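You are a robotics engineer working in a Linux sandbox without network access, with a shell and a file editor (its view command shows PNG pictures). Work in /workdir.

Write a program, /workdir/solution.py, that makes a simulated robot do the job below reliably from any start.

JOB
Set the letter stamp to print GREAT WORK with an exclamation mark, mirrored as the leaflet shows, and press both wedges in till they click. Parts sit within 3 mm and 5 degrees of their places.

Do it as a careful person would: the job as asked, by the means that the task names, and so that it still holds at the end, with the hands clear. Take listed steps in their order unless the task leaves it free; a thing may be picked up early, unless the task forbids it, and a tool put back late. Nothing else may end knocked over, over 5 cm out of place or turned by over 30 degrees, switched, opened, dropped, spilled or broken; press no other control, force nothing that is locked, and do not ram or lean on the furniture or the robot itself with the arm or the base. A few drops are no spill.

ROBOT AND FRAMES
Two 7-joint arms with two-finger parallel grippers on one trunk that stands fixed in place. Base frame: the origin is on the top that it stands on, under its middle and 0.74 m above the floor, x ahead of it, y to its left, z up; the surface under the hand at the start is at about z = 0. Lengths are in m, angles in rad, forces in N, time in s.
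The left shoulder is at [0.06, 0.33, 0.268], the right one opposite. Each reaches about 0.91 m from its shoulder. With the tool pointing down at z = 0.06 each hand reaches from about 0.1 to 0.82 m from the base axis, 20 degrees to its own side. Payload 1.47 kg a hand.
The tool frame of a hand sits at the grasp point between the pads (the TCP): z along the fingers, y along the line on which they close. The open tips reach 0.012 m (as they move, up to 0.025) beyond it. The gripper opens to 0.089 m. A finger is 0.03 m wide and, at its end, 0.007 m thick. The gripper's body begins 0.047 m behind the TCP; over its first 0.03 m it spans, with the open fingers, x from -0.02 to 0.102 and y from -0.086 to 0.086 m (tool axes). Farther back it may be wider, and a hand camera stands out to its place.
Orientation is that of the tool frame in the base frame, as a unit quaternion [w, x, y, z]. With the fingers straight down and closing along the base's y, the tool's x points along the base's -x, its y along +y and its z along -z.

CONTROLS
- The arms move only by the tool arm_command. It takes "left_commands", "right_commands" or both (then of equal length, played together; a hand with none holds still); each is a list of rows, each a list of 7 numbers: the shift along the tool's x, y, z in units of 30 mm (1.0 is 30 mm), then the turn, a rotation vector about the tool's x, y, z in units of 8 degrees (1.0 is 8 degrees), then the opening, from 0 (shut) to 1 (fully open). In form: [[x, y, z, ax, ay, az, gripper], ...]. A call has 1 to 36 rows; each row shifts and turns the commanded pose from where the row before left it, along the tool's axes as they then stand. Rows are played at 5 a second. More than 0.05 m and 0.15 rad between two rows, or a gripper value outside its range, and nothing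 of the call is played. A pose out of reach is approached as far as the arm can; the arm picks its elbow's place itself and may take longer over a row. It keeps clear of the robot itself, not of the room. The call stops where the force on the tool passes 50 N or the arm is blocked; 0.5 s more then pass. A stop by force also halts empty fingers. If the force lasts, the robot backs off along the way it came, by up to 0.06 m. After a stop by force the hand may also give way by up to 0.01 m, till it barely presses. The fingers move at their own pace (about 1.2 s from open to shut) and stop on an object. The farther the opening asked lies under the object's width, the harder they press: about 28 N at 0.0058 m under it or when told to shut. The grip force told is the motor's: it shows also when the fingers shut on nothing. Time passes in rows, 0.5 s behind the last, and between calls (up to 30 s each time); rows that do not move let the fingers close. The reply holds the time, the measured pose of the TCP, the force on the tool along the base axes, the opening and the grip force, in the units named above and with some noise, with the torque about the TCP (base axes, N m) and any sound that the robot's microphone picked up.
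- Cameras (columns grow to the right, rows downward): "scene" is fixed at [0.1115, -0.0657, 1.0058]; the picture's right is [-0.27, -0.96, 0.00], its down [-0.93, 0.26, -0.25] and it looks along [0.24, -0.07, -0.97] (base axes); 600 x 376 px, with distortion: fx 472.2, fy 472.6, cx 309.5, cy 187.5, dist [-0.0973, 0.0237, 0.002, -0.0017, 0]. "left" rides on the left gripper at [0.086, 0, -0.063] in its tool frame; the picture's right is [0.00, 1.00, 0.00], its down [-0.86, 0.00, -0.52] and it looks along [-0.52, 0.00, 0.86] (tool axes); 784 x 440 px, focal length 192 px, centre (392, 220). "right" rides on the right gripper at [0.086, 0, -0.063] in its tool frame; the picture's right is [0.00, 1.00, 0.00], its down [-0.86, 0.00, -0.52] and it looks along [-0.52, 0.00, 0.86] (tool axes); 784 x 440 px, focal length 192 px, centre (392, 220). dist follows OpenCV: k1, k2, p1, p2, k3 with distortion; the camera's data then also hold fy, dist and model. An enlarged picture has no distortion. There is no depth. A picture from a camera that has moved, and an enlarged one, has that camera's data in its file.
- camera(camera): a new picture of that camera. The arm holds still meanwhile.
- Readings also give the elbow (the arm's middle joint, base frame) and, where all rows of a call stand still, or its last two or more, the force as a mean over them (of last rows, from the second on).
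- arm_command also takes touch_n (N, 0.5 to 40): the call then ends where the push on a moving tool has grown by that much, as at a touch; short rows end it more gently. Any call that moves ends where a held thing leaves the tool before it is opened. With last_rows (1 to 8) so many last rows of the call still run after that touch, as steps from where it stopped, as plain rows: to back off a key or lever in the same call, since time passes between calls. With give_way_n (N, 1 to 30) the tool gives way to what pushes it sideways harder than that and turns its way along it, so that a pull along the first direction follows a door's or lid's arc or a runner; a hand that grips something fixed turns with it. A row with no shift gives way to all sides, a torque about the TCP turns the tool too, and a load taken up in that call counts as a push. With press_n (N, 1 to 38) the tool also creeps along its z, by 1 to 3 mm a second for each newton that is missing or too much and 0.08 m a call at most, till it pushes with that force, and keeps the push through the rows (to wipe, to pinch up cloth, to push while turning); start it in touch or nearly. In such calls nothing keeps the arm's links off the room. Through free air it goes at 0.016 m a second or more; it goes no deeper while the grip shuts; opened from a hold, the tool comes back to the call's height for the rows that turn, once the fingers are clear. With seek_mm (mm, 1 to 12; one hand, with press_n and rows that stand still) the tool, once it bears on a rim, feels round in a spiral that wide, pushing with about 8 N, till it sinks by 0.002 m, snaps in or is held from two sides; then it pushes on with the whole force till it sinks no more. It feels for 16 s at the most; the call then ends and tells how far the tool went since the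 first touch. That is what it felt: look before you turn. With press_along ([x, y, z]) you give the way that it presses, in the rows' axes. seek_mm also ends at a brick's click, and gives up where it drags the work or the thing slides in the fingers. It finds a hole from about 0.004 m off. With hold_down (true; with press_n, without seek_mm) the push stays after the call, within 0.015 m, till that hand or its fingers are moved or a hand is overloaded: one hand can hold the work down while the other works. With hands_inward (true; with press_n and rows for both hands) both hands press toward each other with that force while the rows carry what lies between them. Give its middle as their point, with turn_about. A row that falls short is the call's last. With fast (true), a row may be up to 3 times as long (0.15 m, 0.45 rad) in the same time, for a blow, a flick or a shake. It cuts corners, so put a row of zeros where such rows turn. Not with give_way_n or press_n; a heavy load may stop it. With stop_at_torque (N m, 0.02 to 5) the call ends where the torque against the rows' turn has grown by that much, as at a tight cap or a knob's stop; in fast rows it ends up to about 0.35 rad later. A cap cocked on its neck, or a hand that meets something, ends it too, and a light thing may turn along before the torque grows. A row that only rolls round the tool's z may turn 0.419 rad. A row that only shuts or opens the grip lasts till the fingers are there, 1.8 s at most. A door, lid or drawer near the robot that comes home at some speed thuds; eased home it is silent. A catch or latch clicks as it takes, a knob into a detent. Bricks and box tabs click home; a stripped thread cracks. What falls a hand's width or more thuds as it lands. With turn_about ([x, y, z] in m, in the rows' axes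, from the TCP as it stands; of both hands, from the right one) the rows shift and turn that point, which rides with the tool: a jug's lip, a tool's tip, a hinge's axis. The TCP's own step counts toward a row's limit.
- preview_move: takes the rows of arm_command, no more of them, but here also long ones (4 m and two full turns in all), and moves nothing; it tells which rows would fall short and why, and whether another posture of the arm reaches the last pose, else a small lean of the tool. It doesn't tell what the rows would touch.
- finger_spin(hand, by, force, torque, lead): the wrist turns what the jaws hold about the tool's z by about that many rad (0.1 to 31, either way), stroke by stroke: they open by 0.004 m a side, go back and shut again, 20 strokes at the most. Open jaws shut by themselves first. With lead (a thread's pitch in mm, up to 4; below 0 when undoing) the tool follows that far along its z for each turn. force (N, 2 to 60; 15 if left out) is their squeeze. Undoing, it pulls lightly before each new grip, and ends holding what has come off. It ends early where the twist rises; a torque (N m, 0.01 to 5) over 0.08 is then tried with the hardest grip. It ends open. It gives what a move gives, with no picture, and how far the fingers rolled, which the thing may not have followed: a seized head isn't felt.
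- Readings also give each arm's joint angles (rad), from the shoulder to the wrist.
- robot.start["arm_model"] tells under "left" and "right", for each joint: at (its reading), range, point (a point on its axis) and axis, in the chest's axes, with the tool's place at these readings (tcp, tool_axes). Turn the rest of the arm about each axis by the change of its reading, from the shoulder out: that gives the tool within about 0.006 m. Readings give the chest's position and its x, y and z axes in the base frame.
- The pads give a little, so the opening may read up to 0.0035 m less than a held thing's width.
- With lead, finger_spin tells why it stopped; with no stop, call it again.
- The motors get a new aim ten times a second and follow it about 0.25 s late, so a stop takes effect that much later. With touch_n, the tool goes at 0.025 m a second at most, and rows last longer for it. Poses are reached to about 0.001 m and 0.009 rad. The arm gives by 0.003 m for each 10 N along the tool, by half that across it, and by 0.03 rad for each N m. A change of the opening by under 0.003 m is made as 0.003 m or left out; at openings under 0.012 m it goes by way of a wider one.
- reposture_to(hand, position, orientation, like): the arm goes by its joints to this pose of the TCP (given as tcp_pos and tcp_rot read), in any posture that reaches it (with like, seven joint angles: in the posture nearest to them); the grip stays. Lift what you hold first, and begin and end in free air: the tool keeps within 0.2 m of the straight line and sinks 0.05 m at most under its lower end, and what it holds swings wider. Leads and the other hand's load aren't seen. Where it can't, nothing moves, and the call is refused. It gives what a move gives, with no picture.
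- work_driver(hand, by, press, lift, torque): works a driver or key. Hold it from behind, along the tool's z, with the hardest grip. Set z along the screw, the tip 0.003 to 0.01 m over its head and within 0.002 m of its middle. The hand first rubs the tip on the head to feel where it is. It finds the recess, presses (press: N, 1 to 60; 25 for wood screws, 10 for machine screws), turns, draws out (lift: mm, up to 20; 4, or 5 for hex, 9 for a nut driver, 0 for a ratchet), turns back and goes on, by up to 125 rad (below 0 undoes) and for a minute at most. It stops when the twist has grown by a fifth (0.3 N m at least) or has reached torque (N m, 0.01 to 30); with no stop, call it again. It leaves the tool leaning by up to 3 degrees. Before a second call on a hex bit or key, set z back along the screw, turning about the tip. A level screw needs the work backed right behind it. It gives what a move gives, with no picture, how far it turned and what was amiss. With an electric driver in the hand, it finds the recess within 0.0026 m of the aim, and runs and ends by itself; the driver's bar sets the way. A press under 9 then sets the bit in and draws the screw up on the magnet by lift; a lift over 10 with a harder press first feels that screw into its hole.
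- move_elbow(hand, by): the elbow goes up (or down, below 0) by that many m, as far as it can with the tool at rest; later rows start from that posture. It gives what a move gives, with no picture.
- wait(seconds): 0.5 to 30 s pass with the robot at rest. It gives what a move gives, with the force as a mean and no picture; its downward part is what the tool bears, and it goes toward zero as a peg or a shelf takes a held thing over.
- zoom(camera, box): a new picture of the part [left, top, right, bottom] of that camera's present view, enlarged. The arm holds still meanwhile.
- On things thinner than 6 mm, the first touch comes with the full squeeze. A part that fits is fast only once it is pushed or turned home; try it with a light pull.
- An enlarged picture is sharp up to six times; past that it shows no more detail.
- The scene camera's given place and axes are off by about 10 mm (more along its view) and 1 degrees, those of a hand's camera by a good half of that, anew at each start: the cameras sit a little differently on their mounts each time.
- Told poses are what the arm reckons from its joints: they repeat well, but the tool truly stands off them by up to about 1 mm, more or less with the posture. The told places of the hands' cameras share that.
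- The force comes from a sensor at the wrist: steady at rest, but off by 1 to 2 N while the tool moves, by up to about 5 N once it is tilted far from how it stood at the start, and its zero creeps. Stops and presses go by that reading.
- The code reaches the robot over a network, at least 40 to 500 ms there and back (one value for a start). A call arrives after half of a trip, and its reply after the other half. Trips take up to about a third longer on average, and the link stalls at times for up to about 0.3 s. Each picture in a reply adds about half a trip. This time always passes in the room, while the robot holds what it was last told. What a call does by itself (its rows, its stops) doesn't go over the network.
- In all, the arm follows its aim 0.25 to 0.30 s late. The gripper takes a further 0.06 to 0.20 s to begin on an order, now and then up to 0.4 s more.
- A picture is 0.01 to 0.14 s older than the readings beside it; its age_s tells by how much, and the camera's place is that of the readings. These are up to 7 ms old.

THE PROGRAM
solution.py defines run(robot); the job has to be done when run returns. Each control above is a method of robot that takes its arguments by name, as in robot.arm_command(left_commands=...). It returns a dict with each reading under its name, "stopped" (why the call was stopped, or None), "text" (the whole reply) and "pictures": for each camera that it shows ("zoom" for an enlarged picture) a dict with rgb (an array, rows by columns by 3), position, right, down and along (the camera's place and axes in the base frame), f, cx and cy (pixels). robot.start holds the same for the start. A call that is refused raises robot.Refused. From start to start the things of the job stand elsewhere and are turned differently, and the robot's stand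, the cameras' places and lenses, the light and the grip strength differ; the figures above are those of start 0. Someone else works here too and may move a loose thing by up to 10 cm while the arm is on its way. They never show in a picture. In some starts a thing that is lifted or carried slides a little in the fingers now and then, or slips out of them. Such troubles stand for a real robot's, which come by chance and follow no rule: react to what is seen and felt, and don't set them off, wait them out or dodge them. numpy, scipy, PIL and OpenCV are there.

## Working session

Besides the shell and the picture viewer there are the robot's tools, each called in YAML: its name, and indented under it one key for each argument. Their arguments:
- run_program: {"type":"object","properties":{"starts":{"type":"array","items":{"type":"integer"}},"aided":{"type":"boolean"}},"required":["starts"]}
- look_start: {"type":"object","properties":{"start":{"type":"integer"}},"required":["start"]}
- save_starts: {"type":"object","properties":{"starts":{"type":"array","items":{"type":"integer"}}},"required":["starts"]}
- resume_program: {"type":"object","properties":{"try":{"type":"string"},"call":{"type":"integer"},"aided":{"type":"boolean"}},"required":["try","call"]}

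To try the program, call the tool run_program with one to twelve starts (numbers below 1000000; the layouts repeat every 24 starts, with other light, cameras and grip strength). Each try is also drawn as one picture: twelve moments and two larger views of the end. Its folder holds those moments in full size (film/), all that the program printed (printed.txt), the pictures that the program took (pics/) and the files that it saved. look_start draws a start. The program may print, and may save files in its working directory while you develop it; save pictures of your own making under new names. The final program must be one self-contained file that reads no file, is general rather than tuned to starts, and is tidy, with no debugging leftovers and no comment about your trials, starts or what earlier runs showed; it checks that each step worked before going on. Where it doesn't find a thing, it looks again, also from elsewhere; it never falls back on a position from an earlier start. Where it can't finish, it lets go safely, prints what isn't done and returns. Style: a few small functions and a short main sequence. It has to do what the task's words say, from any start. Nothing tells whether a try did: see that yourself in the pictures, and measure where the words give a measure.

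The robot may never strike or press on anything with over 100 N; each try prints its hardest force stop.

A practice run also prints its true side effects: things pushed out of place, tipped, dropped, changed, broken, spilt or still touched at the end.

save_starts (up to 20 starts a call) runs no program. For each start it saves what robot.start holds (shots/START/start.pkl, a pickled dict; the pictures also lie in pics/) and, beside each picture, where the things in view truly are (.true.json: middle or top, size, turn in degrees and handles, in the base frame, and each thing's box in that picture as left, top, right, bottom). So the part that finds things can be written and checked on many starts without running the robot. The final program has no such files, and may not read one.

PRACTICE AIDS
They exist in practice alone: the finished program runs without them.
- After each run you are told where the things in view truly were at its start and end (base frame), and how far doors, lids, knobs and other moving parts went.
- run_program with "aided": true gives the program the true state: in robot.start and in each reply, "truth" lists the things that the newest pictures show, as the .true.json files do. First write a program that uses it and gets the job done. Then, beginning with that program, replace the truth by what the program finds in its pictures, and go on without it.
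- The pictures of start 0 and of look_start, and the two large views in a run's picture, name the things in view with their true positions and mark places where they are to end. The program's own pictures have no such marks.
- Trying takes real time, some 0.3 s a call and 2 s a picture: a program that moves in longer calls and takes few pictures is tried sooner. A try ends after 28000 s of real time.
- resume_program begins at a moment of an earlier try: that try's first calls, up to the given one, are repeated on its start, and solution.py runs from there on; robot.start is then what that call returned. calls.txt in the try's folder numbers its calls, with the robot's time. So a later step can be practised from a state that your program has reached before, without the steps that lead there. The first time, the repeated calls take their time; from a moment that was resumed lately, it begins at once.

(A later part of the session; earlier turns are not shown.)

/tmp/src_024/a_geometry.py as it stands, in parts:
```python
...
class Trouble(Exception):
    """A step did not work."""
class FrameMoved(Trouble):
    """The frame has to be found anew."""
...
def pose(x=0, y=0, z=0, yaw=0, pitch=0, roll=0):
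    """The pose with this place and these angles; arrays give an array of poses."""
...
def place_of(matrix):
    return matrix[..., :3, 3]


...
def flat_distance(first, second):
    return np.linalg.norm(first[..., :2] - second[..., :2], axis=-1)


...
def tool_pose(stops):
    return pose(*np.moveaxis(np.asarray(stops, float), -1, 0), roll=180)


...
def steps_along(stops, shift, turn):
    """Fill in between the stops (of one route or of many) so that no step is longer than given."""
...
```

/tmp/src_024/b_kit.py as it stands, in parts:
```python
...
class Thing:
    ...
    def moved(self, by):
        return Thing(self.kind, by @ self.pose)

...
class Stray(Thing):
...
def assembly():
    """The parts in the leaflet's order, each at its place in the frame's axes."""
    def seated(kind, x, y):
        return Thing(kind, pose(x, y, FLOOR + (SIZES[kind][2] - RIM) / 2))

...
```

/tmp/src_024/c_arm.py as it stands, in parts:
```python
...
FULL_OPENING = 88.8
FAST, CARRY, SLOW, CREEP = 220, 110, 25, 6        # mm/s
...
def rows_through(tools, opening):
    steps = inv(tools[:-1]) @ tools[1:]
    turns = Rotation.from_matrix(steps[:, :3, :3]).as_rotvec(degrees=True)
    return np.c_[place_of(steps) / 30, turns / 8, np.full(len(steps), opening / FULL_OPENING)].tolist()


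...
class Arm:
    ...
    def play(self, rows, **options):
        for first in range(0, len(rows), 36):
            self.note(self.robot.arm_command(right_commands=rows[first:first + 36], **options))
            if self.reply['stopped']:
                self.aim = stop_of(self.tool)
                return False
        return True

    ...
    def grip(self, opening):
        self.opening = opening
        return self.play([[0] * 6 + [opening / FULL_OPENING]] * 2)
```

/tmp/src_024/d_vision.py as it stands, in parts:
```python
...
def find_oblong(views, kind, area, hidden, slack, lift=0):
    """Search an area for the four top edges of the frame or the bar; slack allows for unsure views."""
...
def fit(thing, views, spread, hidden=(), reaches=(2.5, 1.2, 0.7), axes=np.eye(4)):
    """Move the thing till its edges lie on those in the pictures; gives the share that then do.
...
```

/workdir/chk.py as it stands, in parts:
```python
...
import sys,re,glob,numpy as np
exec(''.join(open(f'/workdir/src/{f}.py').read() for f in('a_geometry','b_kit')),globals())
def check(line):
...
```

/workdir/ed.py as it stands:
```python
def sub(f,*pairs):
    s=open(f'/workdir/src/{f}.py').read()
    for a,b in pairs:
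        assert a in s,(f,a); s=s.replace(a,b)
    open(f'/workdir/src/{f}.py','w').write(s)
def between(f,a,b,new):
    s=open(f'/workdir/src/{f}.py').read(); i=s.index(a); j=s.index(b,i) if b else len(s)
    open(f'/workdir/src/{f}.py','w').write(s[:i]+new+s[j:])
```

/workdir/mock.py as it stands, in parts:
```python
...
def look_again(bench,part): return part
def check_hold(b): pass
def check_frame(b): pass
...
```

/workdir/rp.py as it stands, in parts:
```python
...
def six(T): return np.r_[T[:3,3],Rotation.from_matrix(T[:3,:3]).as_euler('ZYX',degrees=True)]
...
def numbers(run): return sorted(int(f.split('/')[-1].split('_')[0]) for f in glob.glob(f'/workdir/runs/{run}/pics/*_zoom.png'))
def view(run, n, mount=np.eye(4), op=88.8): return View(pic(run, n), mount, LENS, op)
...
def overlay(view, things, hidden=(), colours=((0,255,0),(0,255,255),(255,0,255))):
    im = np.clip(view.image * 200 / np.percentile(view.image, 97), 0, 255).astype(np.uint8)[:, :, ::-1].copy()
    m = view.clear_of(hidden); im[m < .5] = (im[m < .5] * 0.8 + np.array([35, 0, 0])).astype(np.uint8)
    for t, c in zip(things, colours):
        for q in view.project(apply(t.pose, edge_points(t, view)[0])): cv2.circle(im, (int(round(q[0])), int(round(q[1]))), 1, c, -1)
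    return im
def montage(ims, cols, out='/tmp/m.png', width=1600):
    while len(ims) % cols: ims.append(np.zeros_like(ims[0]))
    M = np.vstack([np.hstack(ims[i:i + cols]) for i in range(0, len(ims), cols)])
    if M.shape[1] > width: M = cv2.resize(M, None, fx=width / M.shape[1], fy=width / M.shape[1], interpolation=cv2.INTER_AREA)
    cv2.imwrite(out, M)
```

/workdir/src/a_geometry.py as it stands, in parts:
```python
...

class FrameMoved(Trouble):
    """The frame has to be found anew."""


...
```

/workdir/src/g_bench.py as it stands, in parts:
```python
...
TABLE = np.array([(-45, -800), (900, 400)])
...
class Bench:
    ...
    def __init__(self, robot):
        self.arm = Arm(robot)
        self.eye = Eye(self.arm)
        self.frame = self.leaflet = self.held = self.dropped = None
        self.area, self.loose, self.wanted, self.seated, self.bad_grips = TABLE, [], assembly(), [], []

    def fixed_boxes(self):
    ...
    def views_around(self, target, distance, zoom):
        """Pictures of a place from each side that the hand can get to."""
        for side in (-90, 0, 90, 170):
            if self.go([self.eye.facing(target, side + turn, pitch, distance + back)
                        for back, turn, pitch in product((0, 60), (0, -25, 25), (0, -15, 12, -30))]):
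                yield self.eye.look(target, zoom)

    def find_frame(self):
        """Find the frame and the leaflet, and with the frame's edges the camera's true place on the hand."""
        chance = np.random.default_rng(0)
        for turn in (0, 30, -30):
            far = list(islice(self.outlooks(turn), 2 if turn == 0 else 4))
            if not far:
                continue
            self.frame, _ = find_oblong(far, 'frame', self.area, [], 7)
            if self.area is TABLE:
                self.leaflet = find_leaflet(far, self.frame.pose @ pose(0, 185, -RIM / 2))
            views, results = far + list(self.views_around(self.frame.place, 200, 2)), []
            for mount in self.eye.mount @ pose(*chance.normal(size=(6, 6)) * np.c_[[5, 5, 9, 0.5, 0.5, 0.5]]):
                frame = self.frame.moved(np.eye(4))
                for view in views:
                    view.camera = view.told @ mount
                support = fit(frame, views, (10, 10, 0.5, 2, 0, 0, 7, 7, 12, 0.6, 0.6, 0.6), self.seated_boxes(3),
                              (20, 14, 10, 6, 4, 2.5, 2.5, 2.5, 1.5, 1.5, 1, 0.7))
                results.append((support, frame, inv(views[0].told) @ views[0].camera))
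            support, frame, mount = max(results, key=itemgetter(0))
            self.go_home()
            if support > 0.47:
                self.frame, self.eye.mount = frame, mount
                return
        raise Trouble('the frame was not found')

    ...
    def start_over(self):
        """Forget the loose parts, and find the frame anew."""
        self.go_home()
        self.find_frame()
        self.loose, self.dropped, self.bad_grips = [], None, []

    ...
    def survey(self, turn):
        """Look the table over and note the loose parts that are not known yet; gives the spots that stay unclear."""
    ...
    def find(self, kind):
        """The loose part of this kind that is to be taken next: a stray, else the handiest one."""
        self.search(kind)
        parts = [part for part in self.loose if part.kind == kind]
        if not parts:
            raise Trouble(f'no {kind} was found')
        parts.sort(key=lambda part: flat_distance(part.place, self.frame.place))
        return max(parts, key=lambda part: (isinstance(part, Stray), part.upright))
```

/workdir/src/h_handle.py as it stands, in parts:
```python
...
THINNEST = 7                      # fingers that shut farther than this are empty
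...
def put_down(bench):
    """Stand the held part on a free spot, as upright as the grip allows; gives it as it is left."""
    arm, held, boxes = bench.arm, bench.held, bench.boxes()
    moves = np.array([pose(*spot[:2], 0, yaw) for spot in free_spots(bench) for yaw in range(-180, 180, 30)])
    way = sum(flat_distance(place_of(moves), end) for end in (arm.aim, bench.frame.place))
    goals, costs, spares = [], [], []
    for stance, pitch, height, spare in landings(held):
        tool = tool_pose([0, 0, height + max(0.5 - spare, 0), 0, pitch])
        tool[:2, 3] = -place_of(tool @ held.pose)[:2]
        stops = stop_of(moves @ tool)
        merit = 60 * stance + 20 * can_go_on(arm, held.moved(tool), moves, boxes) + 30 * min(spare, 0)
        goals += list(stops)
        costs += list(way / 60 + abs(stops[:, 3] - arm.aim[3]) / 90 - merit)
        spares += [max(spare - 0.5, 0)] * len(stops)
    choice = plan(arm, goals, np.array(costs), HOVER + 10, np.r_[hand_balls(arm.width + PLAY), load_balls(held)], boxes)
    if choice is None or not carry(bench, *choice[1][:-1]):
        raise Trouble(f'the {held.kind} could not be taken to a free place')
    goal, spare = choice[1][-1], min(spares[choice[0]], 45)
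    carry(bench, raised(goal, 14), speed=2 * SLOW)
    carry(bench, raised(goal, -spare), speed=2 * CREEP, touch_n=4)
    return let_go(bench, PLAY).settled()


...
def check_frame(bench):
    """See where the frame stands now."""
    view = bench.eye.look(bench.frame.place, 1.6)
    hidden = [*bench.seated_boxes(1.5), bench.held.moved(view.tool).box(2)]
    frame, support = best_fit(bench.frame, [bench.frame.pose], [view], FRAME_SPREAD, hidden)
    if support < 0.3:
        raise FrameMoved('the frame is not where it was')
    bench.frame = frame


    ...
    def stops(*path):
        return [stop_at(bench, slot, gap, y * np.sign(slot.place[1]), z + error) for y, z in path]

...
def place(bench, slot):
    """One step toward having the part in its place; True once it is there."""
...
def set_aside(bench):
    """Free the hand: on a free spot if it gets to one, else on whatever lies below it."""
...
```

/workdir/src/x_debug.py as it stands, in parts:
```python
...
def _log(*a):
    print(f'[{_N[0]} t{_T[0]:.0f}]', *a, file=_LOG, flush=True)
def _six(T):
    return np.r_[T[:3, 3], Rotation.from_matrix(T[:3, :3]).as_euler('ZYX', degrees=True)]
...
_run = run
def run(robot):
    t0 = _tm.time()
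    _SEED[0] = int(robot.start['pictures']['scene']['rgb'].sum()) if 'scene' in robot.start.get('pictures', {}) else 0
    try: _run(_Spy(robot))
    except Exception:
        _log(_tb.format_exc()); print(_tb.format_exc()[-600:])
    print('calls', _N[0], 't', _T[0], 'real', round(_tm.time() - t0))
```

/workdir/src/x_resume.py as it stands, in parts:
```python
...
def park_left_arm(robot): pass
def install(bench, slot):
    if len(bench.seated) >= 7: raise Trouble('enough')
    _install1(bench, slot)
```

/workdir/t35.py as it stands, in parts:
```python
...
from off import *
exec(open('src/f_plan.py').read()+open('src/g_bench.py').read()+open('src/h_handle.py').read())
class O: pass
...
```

```bash
cd /workdir && python3 - <<'EOF'
from ed import *
sub('h_handle', ('''    """Stand the held part on a free spot, as upright as the grip allows; gives it as it is left."""
''', '''    """Stand the held part on a fresh free spot, as upright as the grip allows; gives it as it is left."""
'''), ('''    way = sum(flat_distance(place_of(moves), end) for end in (arm.aim, bench.frame.place))
''', '''    bench.tried_spots.append(arm.aim)
    way = sum(flat_distance(place_of(moves), end) for end in (arm.aim, bench.frame.place))
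    stale = sum(flat_distance(place_of(moves), spot) < 90 for spot in bench.tried_spots)
'''), ('''        costs += list(way / 60 + abs(stops[:, 3] - arm.aim[3]) / 90 - merit)
''', '''        costs += list(way / 60 + 12 * stale + abs(stops[:, 3] - arm.aim[3]) / 90 - merit)
'''))
between('h_handle', 'def install(', 'def run(', '''def install(bench, slot):
    """Find the part for this place and set it there.  A step that fails is begun anew, at times from a new survey."""
    bench.bad_grips, bench.tried_spots, searches = [], [], 0
    for attempt in range(1, 32):
        try:
            if attempt % 8 == 0:
                bench.start_over()
            if place(bench, slot):
                bench.seated.append(slot)
                return
        except Trouble as trouble:
            searches += isinstance(trouble, Missing)
            if searches > 5:
                raise
            print(f'Trying again: {trouble}.')
            if bench.held:
                set_aside(bench)
            if isinstance(trouble, Missing):
                bench.start_over()
    raise Trouble(f'the {slot.kind} could not be set')


''')
sub('a_geometry', ('''class FrameMoved(Trouble):
    """The frame has to be found anew."""''', '''class Missing(Trouble):
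    """The frame or a part is not to be seen, so the table has to be looked over anew."""'''))
sub('h_handle', ("raise FrameMoved(", "raise Missing("))
sub('g_bench', ("raise Trouble(f'no {kind} was found')", "raise Missing(f'no {kind} was found')"),
 ("        self.area, self.loose, self.wanted, self.seated, self.bad_grips = TABLE, [], assembly(), [], []\n",
  "        self.area, self.loose, self.wanted, self.seated = TABLE, [], assembly(), []\n        self.bad_grips, self.tried_spots = [], []\n"))
EOF
grep -n FrameMoved src/*.py; sed -i 's/def check_hold(b): pass/def check_hold(b, g): pass/' mock.py; (OMP_NUM_THREADS=1 python3 mock.py $(seq 0 11) > /tmp/m1.txt & OMP_NUM_THREADS=1 python3 mock.py $(seq 12 23) > /tmp/m2.txt; wait); cat /tmp/m1.txt /tmp/m2.txt | sed 's/[A-Z!]+0 //g; s/bar+0 //; s/  */ /g' | cut -c1-220; ./mk.sh src/x_debug.py src/x_resume.py
```

```text
0 missing [] bar-0 G-0 A-0 T-0 W+12 >[ 423. -224.]+12 O-0 R+12 >[ 424. -225.]+12 K-0 !-0 wedge+22 >[ 408. -249.]-68 wedge+0 wedge+22 >[339. 84.]-68 wedge+0 bad 0 t 482 cpu 6
1 missing [] bar-0 E-0 A-0 T-0 W-0 O-0 R-0 K-0 wedge+22 >[ 390. -152.]-68 wedge-0 wedge+22 >[180. -2.]-68 wedge-0 bad 9 t 451 cpu 5
2 missing [] bar-0 G-0 R-0 E-0 A-12 >[ 423. -224.]-12 A-0 T-0 W-0 O-0 R+22 >[245. 20.]+22 K-0 !-0 wedge+22 >[210. -12.]-68 wedge-0 wedge+35 >[240. -42.]-55 wedge-0 bad 0 t 477 cpu 7
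3 missing [] bar-0 G-0 R-0 E+12 >[ 393. -114.]+12 A-0 W-0 O-0 R-0 K+12 >[ 393. -174.]+12 wedge+22 >[309. 104.]-68 wedge-0 wedge-68 >[ 399. -222.]+22 wedge-0 bad 0 t 485 cpu 6
4 missing [] bar-12 >[ 426. -218.]-12 G+12 >[ 447. -322.]+12 R-0 E-0 T-0 W-0 O-0 R-0 !-0 wedge+22 >[231. 24.]-68 wedge-0 wedge+22 >[ 420. -312.]-68 wedge-0 bad 0 t 502 cpu 6
5 missing ['E'] bar-0 G-0 R-0 >[450. -98.]+0 R-0 A-0 T+12 >[334. -95.]+12 W-0 O-0 R-0 K-0 wedge+22 >[ 450. -224.]-68 wedge-0 wedge-0 >[ 360. -128.]-0 wedge+22 >[ 450. -224.]-68 wedge-0 bad 0 t 471 cpu 7
6 missing [] bar-0 G+22 >[ 455. -200.]+22 R-0 T-0 W+22 >[300. -49.]+22 W-0 O-0 R-0 K-0 !-0 wedge+22 >[ 450. -202.]-68 wedge-0 wedge-68 >[ 429. -312.]+22 wedge+0 bad 0 t 493 cpu 7
7 missing [] bar-0 G-0 E+12 >[ 423. -302.]+12 E-0 A-0 W+12 >[184. 5.]+12 O-0 R+12 >[177. 6.]+12 K+12 >[184. 5.]+12 !-0 wedge+22 >[390. -82.]-68 wedge-0 wedge+22 >[ 390. -124.]-68 wedge-0 bad 0 t 544 cpu 8
8 missing [] bar+22 >[ 420. -283.]+22 bar-0 G-0 R-0 E-0 A-0 T-0 W-0 R+22 >[188. 7.]+22 R-0 K-0 !-0 wedge+22 >[390. -4.]-68 wedge+0 wedge+22 >[ 378. -169.]-68 wedge+0 bad 2 t 471 cpu 7
9 missing [] bar-0 G-0 R-0 E-0 A-0 T-0 W-0 O-0 R-0 K+12 >[ 423. -224.]+12 !-0 wedge+22 >[279. 84.]-68 wedge-0 wedge+22 >[ 450. -234.]-68 wedge-0 bad 0 t 433 cpu 6
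10 missing [] bar-0 G-0 R-0 E-0 A-0 T-0 W+12 >[180. 7.]+12 W-0 O-0 R-0 !-0 wedge+22 >[339. 104.]-68 wedge-0 wedge-0 >[390. -58.]-0 wedge+22 >[ 390. -154.]-68 wedge-0 bad 0 t 499 cpu 7
11 missing [] bar-0 G-12 >[ 364. -495.]-12 G-0 R-0 E+12 >[ 423. -142.]+12 A-0 T-0 W-0 O-0 K-0 !-0 wedge+22 >[ 399. -450.]-68 wedge+0 wedge+22 >[ 450. -162.]-68 wedge-0 bad 1 t 466 cpu 6
12 missing [] bar-0 G-0 E-0 A+22 >[ 395. -170.]+22 A-0 T-0 W-0 O-0 R-12 >[184. 5.]-12 R-0 K-12 >[184. 5.]-12 K-0 !-0 wedge+22 >[309. 140.]-68 wedge-0 wedge+22 >[ 390. -184.]-68 wedge-0 bad 0 t 518 cpu 7
13 missing ['wedge'] bar-0 G-0 E-0 A-0 T-0 W-0 R-0 K-0 !+12 >[ 332. -541.]+12 !-0 wedge+22 >[ 264. -628.]-68 wedge-0 bad 0 t 409 cpu 4
14 missing [] bar-0 G-0 R-0 E-0 A-0 T-0 W-0 >[ 450. -168.]-0 W-0 O-0 R+22 >[249. -18.]+22 R-0 K-0 !-0 wedge-12 >[ 421. -228.]-12 wedge+22 >[ 450. -162.]-68 wedge-0 wedge+22 >[291. 54.]-68 wedge-0 bad 0 t 517 cpu 8
15 missing [] bar-0 G+12 >[ 393. -204.]+12 R-0 E+22 >[ 390. -109.]+22 E-0 T-0 W-0 O-0 R-0 K-0 !-0 wedge+22 >[180. 8.]-68 wedge+0 wedge+22 >[ 390. -214.]-68 wedge-0 bad 0 t 474 cpu 6
16 missing [] bar-0 G-0 R-0 E-0 T-0 O-0 R-0 K+22 >[ 455. -190.]+22 K-0 !-0 wedge+22 >[279. 84.]-68 wedge+0 wedge-0 >[ 450. -168.]+0 wedge+22 >[450. -54.]-68 wedge-0 bad 1 t 496 cpu 7
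17 missing [] bar-0 G-0 R-0 E-0 A-0 T-0 W-0 O-0 R-0 K-0 !-0 wedge+35 >[240. -42.]-55 wedge-0 wedge-0 >[390. 132.]+0 wedge+22 >[369. 54.]-68 wedge-0 bad 0 t 456 cpu 6
18 missing [] bar-0 G-0 R-0 E-0 A-0 T-0 W-12 >[ 423. -224.]-12 W-0 O-0 R-0 K-0 wedge+0 >[240. -18.]+0 wedge+22 >[261. 84.]-68 wedge-0 wedge+22 >[219. -30.]-68 wedge+0 bad 2 t 499 cpu 8
19 missing [] bar-0 G+22 >[ 425. -310.]+22 G-0 E-0 A-0 T-0 W-0 O-0 K-0 !-0 wedge+22 >[ 450. -162.]-68 wedge-0 wedge+22 >[309. 60.]-68 wedge+0 bad 1 t 466 cpu 6
20 missing [] bar-0 G-0 R-0 E-0 A-0 T-0 W-0 O-0 R-0 K+22 >[ 395. -140.]+22 !-0 wedge-12 >[ 391. -148.]-12 wedge+22 >[390. -82.]-68 wedge-0 wedge+22 >[348. 83.]-68 wedge+0 bad 0 t 497 cpu 7
21 missing [] bar-0 G-0 R-0 E+12 >[270. 17.]+12 E-0 A-0 W-0 O-0 R-0 K-0 !-0 wedge+22 >[228. 3.]-68 wedge-0 wedge+22 >[ 420. -282.]-68 wedge-0 bad 0 t 449 cpu 6
22 missing [] bar-0 G-0 R-0 E-0 A-0 T-0 W-0 O-0 R+12 >[245. -18.]+12 R-0 wedge+0 >[240. -18.]+0 wedge+22 >[321. 54.]-68 wedge-0 wedge+22 >[ 450. -162.]-68 wedge-0 bad 1 t 520 cpu 7
23 missing [] bar-0 G-0 R-0 E-0 A+12 >[ 424. -375.]+12 T-0 W-0 O-0 R-0 K-0 !-0 wedge+22 >[ 393. -440.]+22 wedge+22 >[ 450. -354.]-68 wedge+0 wedge+22 >[294. -48.]-68 wedge-0 bad 2 t 486 cpu 7
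1557 solution.py
```

resume_program:
  try: "025_start108"
  call: 255
  aided: true

```text
start 108: the program ran to its end; ended at 591 s after 124 calls; force stops 0; side effects: none; picture: runs/029_start108/film.png
truly, at the start (base frame, m): line bar middle [0.397, -0.181, 0.007], turned 60.0 degrees; letter g block middle [0.292, -0.201, 0.014], turned -169.0 degrees; letter r block middle [0.36, 0.031, 0.014], turned 44.0 degrees; letter e block middle [0.095, -0.08, 0.014], turned -50.0 degrees; letter a block middle [0.169, -0.305, 0.014], turned 20.0 degrees; letter t block middle [0.404, 0.176, 0.014], turned -39.0 degrees; letter w block middle [0.125, 0.173, 0.014], turned 26.0 degrees; letter o block middle [0.297, 0.095, 0.014], turned 137.0 degrees; letter r block middle [0.1, -0.142, 0.014], turned 77.0 degrees; letter k block middle [0.157, -0.161, 0.014], turned 119.0 degrees; exclamation mark block middle [0.147, -0.045, 0.014], turned 73.0 degrees; locking wedge middle [0.239, 0.086, 0.007], turned -116.0 degrees; locking wedge middle [0.32, -0.265, 0.007], turned 62.0 degrees; letter stamp leaflet middle [0.566, -0.077, 0.133], turned -90.0 degrees; letter frame middle [0.285, -0.06, 0.012], turned -90.0 degrees
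truly, at the end (base frame, m): line bar middle [0.285, -0.059, 0.019], turned -90.0 degrees; letter g block middle [0.306, -0.11, 0.026], turned -90.0 degrees; letter r block middle [0.305, -0.087, 0.026], turned -90.0 degrees; letter e block middle [0.306, -0.067, 0.026], turned -90.0 degrees; letter a block middle [0.305, -0.044, 0.026], turned -90.0 degrees; letter t block middle [0.306, -0.021, 0.026], turned -90.0 degrees; letter w block middle [0.264, -0.108, 0.026], turned -90.0 degrees; letter o block middle [0.297, 0.095, 0.014], turned 137.0 degrees; letter r block middle [0.1, -0.142, 0.014], turned 77.0 degrees; letter k block middle [0.157, -0.161, 0.014], turned 119.0 degrees; exclamation mark block middle [0.147, -0.045, 0.014], turned 73.0 degrees; locking wedge middle [0.239, 0.086, 0.007], turned -116.0 degrees; locking wedge middle [0.32, -0.265, 0.007], turned 62.0 degrees; letter frame middle [0.285, -0.06, 0.012], turned -90.0 degrees; letter stamp leaflet middle [0.566, -0.077, 0.133], turned -90.0 degrees; roller frame middle [0.29, 0.58, 0.068], turned -90.0 degrees
Stopped: enough. Not set: O, R, K, !, wedge, wedge.
calls 124 t 591.3 real 691
```

```bash
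cd /workdir && python3 mkres.py 116 0 bar 1 && ./mk.sh src/x_debug.py src/x_resume.py
```

```text
1557 solution.py
```

resume_program:
  try: "025_start116"
  call: 54
  aided: true

```text
start 116: the program ran to its end; ended at 205 s after 76 calls; force stops 0; side effects: none; picture: runs/030_start116/film.png
truly, at the start (base frame, m): line bar middle [0.403, -0.017, 0.007], turned -101.0 degrees; letter g block middle [0.335, -0.265, 0.014], turned -10.0 degrees; letter r block middle [0.395, -0.118, 0.014], turned 78.0 degrees; letter e block middle [0.183, -0.024, 0.014], turned 102.0 degrees; letter a block middle [0.384, 0.151, 0.014], turned 36.0 degrees; letter t block middle [0.122, 0.096, 0.014], turned 143.0 degrees; letter w block middle [0.366, -0.19, 0.014], turned -20.0 degrees; letter o block middle [0.22, 0.142, 0.014], turned -101.0 degrees; letter r block middle [0.157, -0.12, 0.014], turned -166.0 degrees; letter k block middle [0.165, -0.241, 0.014], turned 121.0 degrees; exclamation mark block middle [0.179, 0.059, 0.014], turned 162.0 degrees; locking wedge middle [0.309, 0.208, 0.007], turned 82.0 degrees; locking wedge middle [0.222, -0.221, 0.007], turned -1.0 degrees; letter stamp leaflet middle [0.556, -0.085, 0.133], turned -94.0 degrees; letter frame middle [0.285, -0.06, 0.012], turned -90.0 degrees; wooden grip middle [0.395, 0.355, 0.048], turned -90.0 degrees
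truly, at the end (base frame, m): line bar middle [0.35, -0.042, 0.026], turned -22.0 degrees; letter g block middle [0.335, -0.265, 0.014], turned -10.0 degrees; letter r block middle [0.395, -0.118, 0.014], turned 78.0 degrees; letter e block middle [0.183, -0.024, 0.014], turned 102.0 degrees; letter a block middle [0.384, 0.151, 0.014], turned 36.0 degrees; letter t block middle [0.122, 0.096, 0.014], turned 143.0 degrees; letter w block middle [0.366, -0.19, 0.014], turned -20.0 degrees; letter o block middle [0.22, 0.142, 0.014], turned -101.0 degrees; letter r block middle [0.157, -0.12, 0.014], turned -166.0 degrees; letter k block middle [0.165, -0.241, 0.014], turned 121.0 degrees; exclamation mark block middle [0.179, 0.059, 0.014], turned 162.0 degrees; locking wedge middle [0.309, 0.208, 0.007], turned 82.0 degrees; locking wedge middle [0.222, -0.221, 0.007], turned -1.0 degrees; letter frame middle [0.285, -0.06, 0.012], turned -90.0 degrees; letter stamp leaflet middle [0.556, -0.085, 0.133], turned -94.0 degrees; roller frame middle [0.29, 0.58, 0.068], turned -90.0 degrees
amera=v.camera, told=v.told, tool=v.tool, focal=v.focal, centre=v.centre, hand=v.hand) for v in views], args=a, frame=b.frame.pose, seated=len(b.seated), truth=_TRUTH.get('now')), open(f'fallen{_N[0]:04d}.pkl', 'wb'))
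    ~~~~~~~~^^^^^^^^^^^^^^^^^^^^^^^^^^^^^^^^^^^^^^^^^^^^^^^^^^^^^^^^^^^^^^^^^^^^^^^^^^^^^^^^^^^^^^^^^^^^^^^^^^^^^^^^^^^^^^^^^^^^^^^^^^^^^^^^^^^^^^^^^^^^^^^^^^^^^^^^^^^^^^^^^^^^^^^^^^^^^^^^^^^^^^^^^^^^^^^^^^^^^^^^^^^^^^^^^^^^^^^^^^^^^^^^^^^^^^^^^^^^^^^^^^^^^^^^^^^^^^^^^^^^^^^^^^^^
_pickle.PicklingError: Can't pickle <class '<run_path>.Thing'>: import of module '<run_path>' failed

calls 76 t 204.8 real 338
```

```bash
cd /workdir && python3 - <<'EOF'
from ed import *
sub('x_debug', ("args=a, frame=", "args=tuple(x for x in a if not isinstance(x, Thing)), frame="))
EOF
./mk.sh src/x_debug.py src/x_resume.py; grep -v '^\[[0-9]* t[0-9]*\]    ' runs/030_start116/log.txt | grep -E 'oblong|FALLEN' | sed 's/  */ /g; s/\[ /[/g' | cut -c1-200
```

```text
1557 solution.py
[5 t99] oblong frame [286. -72. 11.05 -90. 0. 0. ] 0.084
[28 t139] oblong frame [290. -72. 11.05 -90. 0. 0. ] 0.084
[64 t188] oblong bar [310.93 -109.74 6.9 -112. 0. 0. ] 0.056
[76 t205] oblong bar [63.67 11.71 18.9 -34. 0. 0. ] 0.035
[76 t205] oblong bar [63.67 11.71 18.9 -34. 0. 0. ] 0.035
[76 t205] oblong bar [332.53 -36.63 18.9 -24. 0. 0. ] 0.053
[76 t205] oblong bar [354. -66. 18.9 -90. 0. 0. ] 0.036
[76 t205] oblong bar [357.56 -44.65 18.9 -14. 0. 0. ] 0.046
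[76 t205] oblong bar [357.08 -46.59 18.9 -14. 0. 0. ] 0.041
[76 t205] oblong bar [231.3 -63.68 18.9 -84. 0. 0. ] 0.038
[76 t205] oblong bar [310.4 -13.95 18.9 -30. 0. 0. ] 0.030
[76 t205] FALLEN 13.8s 4 ('Stray', 'bar', array([350.19, -42.07, 24.91, -22.62, 14.7 , 83.41]), np.float64(31.813476826119512)) TRUE line bar [350. -42. 26.] yaw -22.0 tilt 84
```

resume_program:
  try: "025_start116"
  call: 54
  aided: true

```text
start 116: the program ran to its end; ended at 203 s after 67 calls; force stops 0; side effects: none; picture: runs/031_start116/film.png
truly, at the start (base frame, m): line bar middle [0.403, -0.017, 0.007], turned -101.0 degrees; letter g block middle [0.335, -0.265, 0.014], turned -10.0 degrees; letter r block middle [0.395, -0.118, 0.014], turned 78.0 degrees; letter e block middle [0.183, -0.024, 0.014], turned 102.0 degrees; letter a block middle [0.384, 0.151, 0.014], turned 36.0 degrees; letter t block middle [0.122, 0.096, 0.014], turned 143.0 degrees; letter w block middle [0.366, -0.19, 0.014], turned -20.0 degrees; letter o block middle [0.22, 0.142, 0.014], turned -101.0 degrees; letter r block middle [0.157, -0.12, 0.014], turned -166.0 degrees; letter k block middle [0.165, -0.241, 0.014], turned 121.0 degrees; exclamation mark block middle [0.179, 0.059, 0.014], turned 162.0 degrees; locking wedge middle [0.309, 0.208, 0.007], turned 82.0 degrees; locking wedge middle [0.222, -0.221, 0.007], turned -1.0 degrees; letter stamp leaflet middle [0.556, -0.085, 0.133], turned -94.0 degrees; letter frame middle [0.285, -0.06, 0.012], turned -90.0 degrees; wooden grip middle [0.395, 0.355, 0.048], turned -90.0 degrees
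truly, at the end (base frame, m): line bar middle [0.35, -0.042, 0.026], turned -22.0 degrees; letter g block middle [0.335, -0.265, 0.014], turned -10.0 degrees; letter r block middle [0.395, -0.118, 0.014], turned 78.0 degrees; letter e block middle [0.183, -0.024, 0.014], turned 102.0 degrees; letter a block middle [0.384, 0.151, 0.014], turned 36.0 degrees; letter t block middle [0.122, 0.096, 0.014], turned 143.0 degrees; letter w block middle [0.366, -0.19, 0.014], turned -20.0 degrees; letter o block middle [0.22, 0.142, 0.014], turned -101.0 degrees; letter r block middle [0.157, -0.12, 0.014], turned -166.0 degrees; letter k block middle [0.165, -0.241, 0.014], turned 121.0 degrees; exclamation mark block middle [0.179, 0.059, 0.014], turned 162.0 degrees; locking wedge middle [0.309, 0.208, 0.007], turned 82.0 degrees; locking wedge middle [0.222, -0.221, 0.007], turned -1.0 degrees; letter frame middle [0.285, -0.06, 0.012], turned -90.0 degrees; letter stamp leaflet middle [0.556, -0.085, 0.133], turned -94.0 degrees; roller frame middle [0.29, 0.58, 0.068], turned -90.0 degrees
Stopped: the frame was not found. Not set: bar, G, R, E, A, T, W, O, R, K, !, wedge, wedge.
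calls 67 t 202.5 real 409
```

```bash
cd /workdir && cat > t46.py <<'EOF'
from rp import *
import os
def cal(run, sel, m0=np.eye(4), show=False):
    views = [view(run, n) for n in sel]; chance = np.random.default_rng(0); results = []
    f0, _ = find_oblong(views[:len(sel) - 4], 'frame', TABLE, [], 7)
    for mount in m0 @ pose(*chance.normal(size=(6, 6)) * np.c_[[5, 5, 9, 0.5, 0.5, 0.5]]):
        frame = f0.moved(np.eye(4))
        for v in views: v.camera = v.told @ mount
        s = fit(frame, views, (10, 10, 0.5, 2, 0, 0, 7, 7, 12, 0.6, 0.6, 0.6), [], (20, 14, 10, 6, 4, 2.5, 2.5, 2.5, 1.5, 1.5, 1, 0.7))
        results.append((s, frame, inv(views[0].told) @ views[0].camera))
    s, frame, mount = max(results, key=itemgetter(0))
    for v in views: v.camera = v.told @ mount
    each = [fit(frame.moved(np.eye(4)), [v], (.01, .01, 0, 0, 0, 0), (), (0.7,)) for v in views]
    print(run, sel[0], six(f0.pose)[:4], np.array([r[0] for r in results]), six(frame.pose)[:4], six(mount), np.array(each), flush=True)
    if show: montage([overlay(v, [frame]) for v in views[-4:]], 2)
if __name__ == '__main__':
    run = '031_start116'; ns = numbers(run); print(ns)
    cal('025_start116', numbers('025_start116')[:6])
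    ns = ns[-22:]
    cal(run, ns[:6], show=True); cal(run, ns[6:14]); cal(run, ns[14:22])
    for r in sorted(glob.glob('runs/02[45]_*')): r = os.path.basename(r); cal(r, numbers(r)[:6])
EOF
python3 t46.py | sed 's/  */ /g; s/\[ /[/g'
```

```text
[72, 75, 79, 82, 86, 89, 95, 98, 100, 102, 106, 109, 113, 116, 122, 125, 127, 129, 133, 136, 139, 143]
025_start116 6 [284. -68. 11.05 -90. ] [0.5 0.5 0.5 0.5 0.49 0.5 ] [284.81 -59.83 11.22 -90.34] [2.9 -6.78 -1.99 0.43 0.11 0.19] [0.32 0.56 0.56 0.46 0.51 0.6 ]
031_start116 72 [284. -68. 11.05 -90. ] [0.22 0.29 0.42 0.43 0.42 0.42] [284.89 -59.89 11.48 -90.43] [2.89 -6.48 -2.22 0.52 0.09 0.23] [0.36 0.46 0.41 0.43 0.5 0.39]
031_start116 95 [286. -72. 11.05 -90. ] [0.25 0.46 0.45 0.45 0.45 0.46] [284.67 -59.96 11.44 -90.16] [2.25 -6.78 -2.14 0.3 0.28 0.14] [0.43 0.25 0.53 0. 0.53 0.32 0.45 0.55]
031_start116 122 [282. -70. 11.05 -90. ] [0.26 0.42 0.42 0.41 0.41 0.41] [284.56 -60.22 11.24 -89.99] [2.67 -6.85 -1.7 0.1 0.15 0.1 ] [0.13 0.47 0.41 0. 0.48 0.59 0.43 0.28]
024_start100 6 [334. -122. 11.05 -90. ] [0.21 0.68 0.68 0.68 0.68 0.68] [335.23 -109.14 10.95 -90.06] [-0.46 -1.58 0.36 -0.23 0.29 -0. ] [0.49 0.63 0.82 0.62 0.76 0.64]
024_start101 6 [332. -306. 11.05 -90. ] [0.57 0.57 0.57 0.57 0.57 0.57] [335.48 -309.85 10.73 -90.18] [2.52 -2.78 0.83 0.06 0.24 0.76] [0.48 0.47 0.62 0.49 0.6 0.66]
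024_start102 7 [330. -216. 11.05 -90. ] [0.76 0.75 0.76 0.76 0.76 0.76] [335.46 -210.47 11.2 -90. ] [0.43 -4.16 1.31 -0.23 -0.18 -0.53] [0.69 0.78 0.76 0.69 0.72 0.81]
024_start103 6 [288. -68. 11.05 -90. ] [0.21 0.63 0.24 0.2 0.24 0.63] [284.78 -59.92 11.25 -90.06] [4.64 3.94 4.26 0.52 0.3 0.41] [0.56 0.63 0.71 0.6 0.62 0.64]
024_start104 6 [284. -66. 11.05 -90. ] [0.54 0.54 0.56 0.53 0.56 0.55] [284.47 -59.23 11.36 -89.95] [2.33 -2.67 5.21 0.09 0.39 0.51] [0.49 0.6 0.73 0.47 0.63 0.4 ]
024_start105 6 [336. -112. 11.05 -90. ] [0.68 0.69 0.68 0.69 0.69 0.69] [335.07 -110.35 11.07 -90.03] [-1.27 -2.15 -11.99 -0. 0.27 -0.3 ] [0.52 0.62 0.85 0.71 0.64 0.65]
024_start106 6 [280. -64. 11.05 -90. ] [0.64 0.65 0.65 0.65 0.65 0.65] [284.95 -59.67 11.32 -90.18] [-1.89 -3.65 -6.71 0.08 -0.09 -0.15] [0.46 0.6 0.76 0.63 0.78 0.64]
024_start85 6 [286. -354. 11.05 -90. ] [0.61 0.62 0.61 0.61 0.61 0.61] [285.93 -359.98 10.77 -90.12] [-2.14 1.74 -5.67 0.15 -0.21 -0.16] [0.6 0.58 0.58 0.71 0.48 0.68]
024_start96 6 [334. -116. 11.05 -90. ] [0.62 0.62 0.6 0.6 0.61 0.62] [335.3 -109.53 11.04 -89.85] [4.8 -5.21 5.45 -0.1 0.51 0.58] [0.76 0.38 0.59 0.53 0.7 0.65]
024_start97 6 [286. -162. 11.05 -90. ] [0.26 0.47 0.46 0.47 0.47 0.47] [285.63 -160.13 11.06 -90.5 ] [2.84 -2.88 2.89 0.3 0.13 0.14] [0.47 0.41 0.39 0.31 0.55 0.64]
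024_start98 7 [332. -120. 11.05 -90. ] [0.47 0.5 0.5 0.5 0.51 0.5 ] [335. -110.03 11.13 -90.28] [-0.13 -3.97 -4.36 0.32 -0.44 -0.11] [0.42 0.54 0.49 0.31 0.55 0.61]
024_start99 6 [286. -66. 11.05 -90. ] [0.67 0.68 0.67 0.67 0.67 0.67] [285.11 -59.48 10.62 -89.88] [-2.3 2.37 -12.55 -0.19 -0.74 -0.21] [0.42 0.64 0.76 0.75 0.72 0.71]
025_start107 6 [336. -260. 11.05 -90. ] [0.56 0.56 0.56 0.56 0.56 0.56] [335.24 -260.47 11.17 -90.29] [4.08 0.47 -8.22 0.37 0.1 -0.43] [0.62 0.46 0.5 0.52 0.47 0.66]
025_start108 6 [284. -76. 11.05 -90. ] [0.61 0.62 0.62 0.63 0.62 0.62] [284.52 -59.87 11.34 -90. ] [1.41 -8.49 -17.4 -0.19 0.14 0.35] [0.51 0.62 0.8 0.38 0.64 0.74]
025_start110 6 [344. -110. 11.05 -90. ] [0.57 0.57 0.2 0.25 0.27 0.57] [334.64 -110.23 11.22 -90.37] [6.67 3.79 8.59 -0.17 0.74 -0.33] [0.48 0.64 0.63 0.49 0.61 0.51]
025_start111 6 [288. -70. 11.05 -90. ] [0.29 0.51 0.52 0.52 0.52 0.52] [286.06 -59.56 11.43 -89.61] [2.22 -4.52 -2.47 -1.22 -0.11 0.09] [0.47 0.57 0.52 0.39 0.54 0.54]
025_start112 6 [332. -120. 11.05 -90. ] [0.48 0.49 0.48 0.49 0.48 0.48] [335.14 -109.64 10.92 -91.04] [-3.41 -2.28 -6.89 0.55 0.06 0.22] [0.62 0.59 0.25 0.48 0.51 0.5 ]
025_start113 6 [338. -120. 11.05 -90. ] [0.58 0.61 0.62 0.58 0.62 0.58] [334.92 -109.63 11.05 -89.82] [-2.61 -0.65 0.22 -0.49 0.78 -0.42] [0.38 0.69 0.7 0.64 0.57 0.62]
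025_start114 6 [332. -122. 11.05 -90. ] [0.71 0.72 0.72 0.72 0.72 0.72] [334.94 -110.2 10.35 -90. ] [-3.25 -3.56 -12.25 -0.3 -0.18 0.32] [0.54 0.64 0.79 0.65 0.76 0.83]
025_start115 6 [330. -120. 11.05 -90. ] [0.66 0.66 0.67 0.68 0.68 0.67] [334.91 -109.65 10.38 -89.75] [-3.67 1.93 -7.48 -0.23 -0.04 0.25] [0.76 0.6 0.67 0.59 0.68 0.71]
025_start116 6 [284. -68. 11.05 -90. ] [0.5 0.5 0.5 0.5 0.49 0.5 ] [284.81 -59.83 11.22 -90.34] [2.9 -6.78 -1.99 0.43 0.11 0.19] [0.32 0.56 0.56 0.46 0.51 0.6 ]
025_start117 6 [326. -120. 11.05 -90. ] [0.74 0.75 0.74 0.74 0.75 0.74] [334.69 -110.57 11.04 -89.95] [0.83 3.7 0.7 -0.06 -0.36 -0.22] [0.64 0.69 0.84 0.64 0.76 0.79]
025_start118 6 [328. -120. 11.05 -90. ] [0.77 0.77 0.77 0.77 0.77 0.77] [334.47 -110.32 10.59 -90.09] [3.55 -1.88 -0.42 -0.22 0.04 -0.39] [0.63 0.78 0.82 0.73 0.79 0.77]
025_start119 6 [332. -256. 11.05 -90. ] [0.68 0.69 0.69 0.69 0.69 0.69] [335.41 -259.88 10.84 -90.09] [4.23 -0.89 0.9 0.3 0.87 -0.43] [0.76 0.75 0.63 0.66 0.71 0.55]
```

View /tmp/m.png

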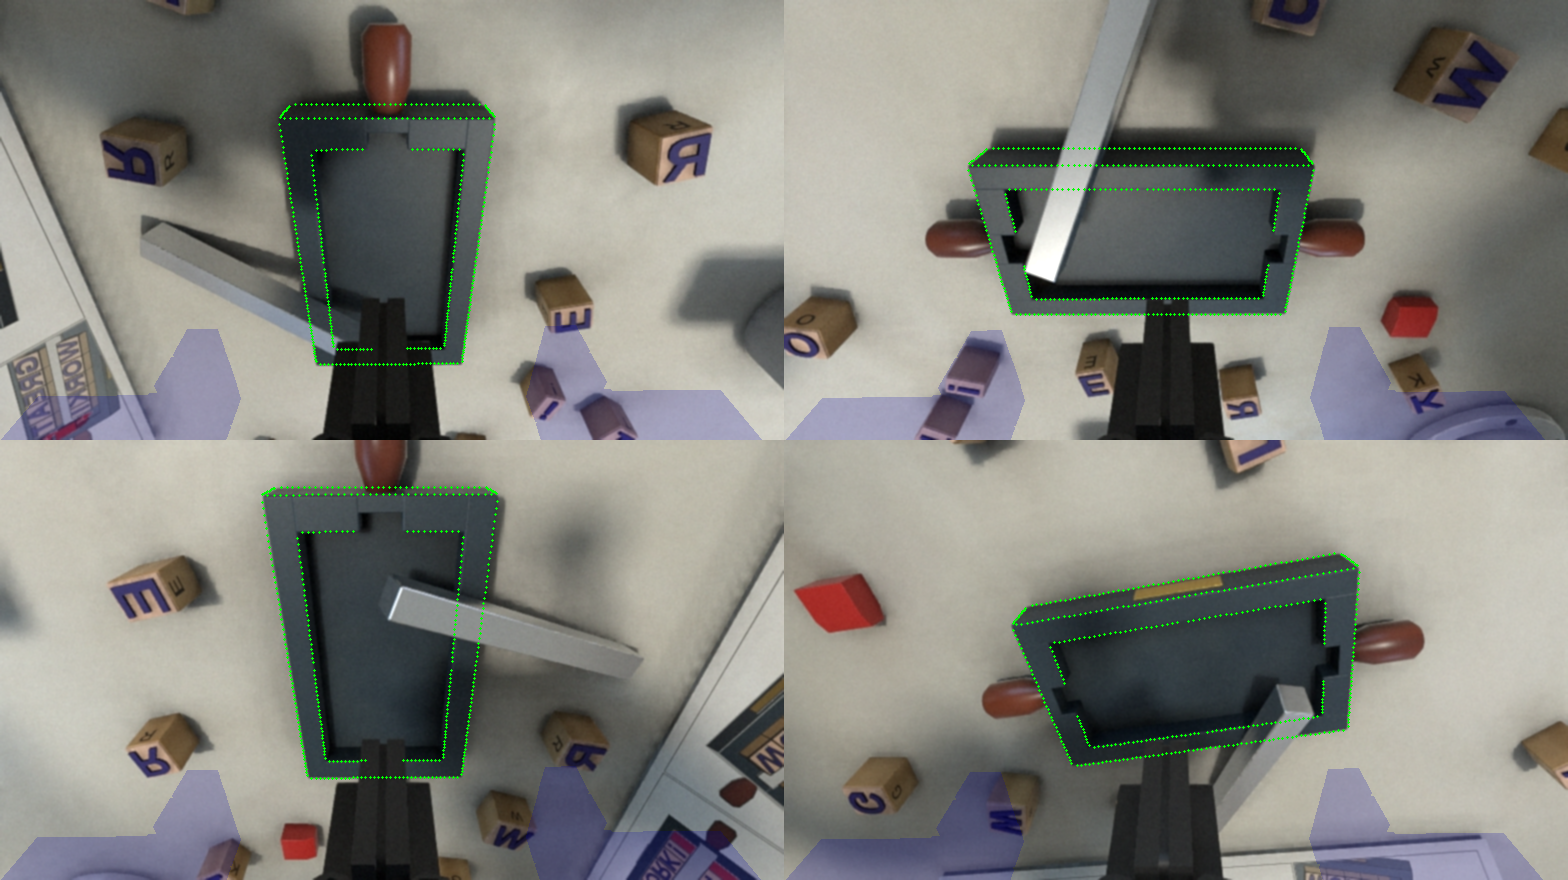

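```bash
cd /workdir && python3 - <<'EOF'
from ed import *
sub('g_bench', ('''        chance = np.random.default_rng(0)
        for turn in (0, 30, -30):
''', '''        chance, results = np.random.default_rng(0), []
        for turn, enough in ((0, 0.45), (30, 0.4), (-30, 0.34)):
'''), ("            views, results = far + list(self.views_around(self.frame.place, 200, 2)), []\n",
       "            views = far + list(self.views_around(self.frame.place, 200, 2))\n"),
 ("            if support > 0.47:\n", "            if support > enough:\n"))
EOF
cat > src/x_slip.py <<'EOF'


# ---- development only: let parts fall on their way
_SLIPS = Counter(); _carry = carry
def carry(bench, *stops, **options):
    n, arm = len(bench.seated), bench.arm
    rng = np.random.default_rng([_SEED[0], n, _N[0]])
    if len(stops) >= 3 and 'touch_n' not in options and _SLIPS[n] < 1 and rng.random() < (0.8 if n == 0 else 0.27):
        _SLIPS[n] += 1
        path = steps_along([arm.aim, *stops], CARRY / 5, 8)
        left = flat_distance(path, path[-1]); goal = rng.uniform(0, min(left[0], 110 if rng.random() < 0.6 else 999))
        k = max(int(np.argmax(left <= goal)), 2)
        rows = rows_through(tool_pose(path[:k + 3]), 0)
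        for r in rows[max(k - 3, 0):]: r[6] = (arm.width + 12) / FULL_OPENING
        arm.aim = path[:k + 3][-1]; arm.play(rows); arm.grip(arm.width + 6); arm.grip(0)
        _log('SLIP', bench.held.kind, arm.aim, _six(inv(bench.frame.pose) @ arm.tool)[:3])
        if arm.width < THINNEST:
            bench.dropped, bench.held = bench.held.kind, None
            raise Trouble(f'(test) the {bench.dropped} was let fall')
    return _carry(bench, *stops, **options)
EOF
./mk.sh src/x_debug.py src/x_resume.py
```

```text
1557 solution.py
```

resume_program:
  try: "025_start116"
  call: 54
  aided: true

```text
start 116: the program ran to its end; ended at 526 s after 235 calls; force stops 0; side effects: none; picture: runs/032_start116/film.png
truly, at the start (base frame, m): line bar middle [0.403, -0.017, 0.007], turned -101.0 degrees; letter g block middle [0.335, -0.265, 0.014], turned -10.0 degrees; letter r block middle [0.395, -0.118, 0.014], turned 78.0 degrees; letter e block middle [0.183, -0.024, 0.014], turned 102.0 degrees; letter a block middle [0.384, 0.151, 0.014], turned 36.0 degrees; letter t block middle [0.122, 0.096, 0.014], turned 143.0 degrees; letter w block middle [0.366, -0.19, 0.014], turned -20.0 degrees; letter o block middle [0.22, 0.142, 0.014], turned -101.0 degrees; letter r block middle [0.157, -0.12, 0.014], turned -166.0 degrees; letter k block middle [0.165, -0.241, 0.014], turned 121.0 degrees; exclamation mark block middle [0.179, 0.059, 0.014], turned 162.0 degrees; locking wedge middle [0.309, 0.208, 0.007], turned 82.0 degrees; locking wedge middle [0.222, -0.221, 0.007], turned -1.0 degrees; letter stamp leaflet middle [0.556, -0.085, 0.133], turned -94.0 degrees; letter frame middle [0.285, -0.06, 0.012], turned -90.0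 degrees; wooden grip middle [0.395, 0.355, 0.048], turned -90.0 degrees
truly, at the end (base frame, m): line bar middle [0.283, -0.061, 0.019], turned 89.0 degrees; letter g block middle [0.335, -0.265, 0.014], turned -10.0 degrees; letter r block middle [0.395, -0.118, 0.014], turned 78.0 degrees; letter e block middle [0.183, -0.024, 0.014], turned 102.0 degrees; letter a block middle [0.384, 0.151, 0.014], turned 36.0 degrees; letter t block middle [0.122, 0.096, 0.014], turned 143.0 degrees; letter w block middle [0.366, -0.19, 0.014], turned -20.0 degrees; letter o block middle [0.22, 0.142, 0.014], turned -101.0 degrees; letter r block middle [0.157, -0.12, 0.014], turned -166.0 degrees; letter k block middle [0.165, -0.241, 0.014], turned 121.0 degrees; exclamation mark block middle [0.179, 0.059, 0.014], turned 162.0 degrees; locking wedge middle [0.309, 0.208, 0.007], turned 82.0 degrees; locking wedge middle [0.222, -0.221, 0.007], turned -1.0 degrees; letter frame middle [0.283, -0.061, 0.012], turned -91.0 degrees; letter stamp leaflet middle [0.556, -0.085, 0.133], turned -94.0 degrees; roller frame middle [0.29, 0.58, 0.068], turned -90.0 degrees
Trying again: the bar slipped out.
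Stopped: enough. Not set: G, R, E, A, T, W, O, R, K, !, wedge, wedge.
calls 235 t 525.9 real 998
```

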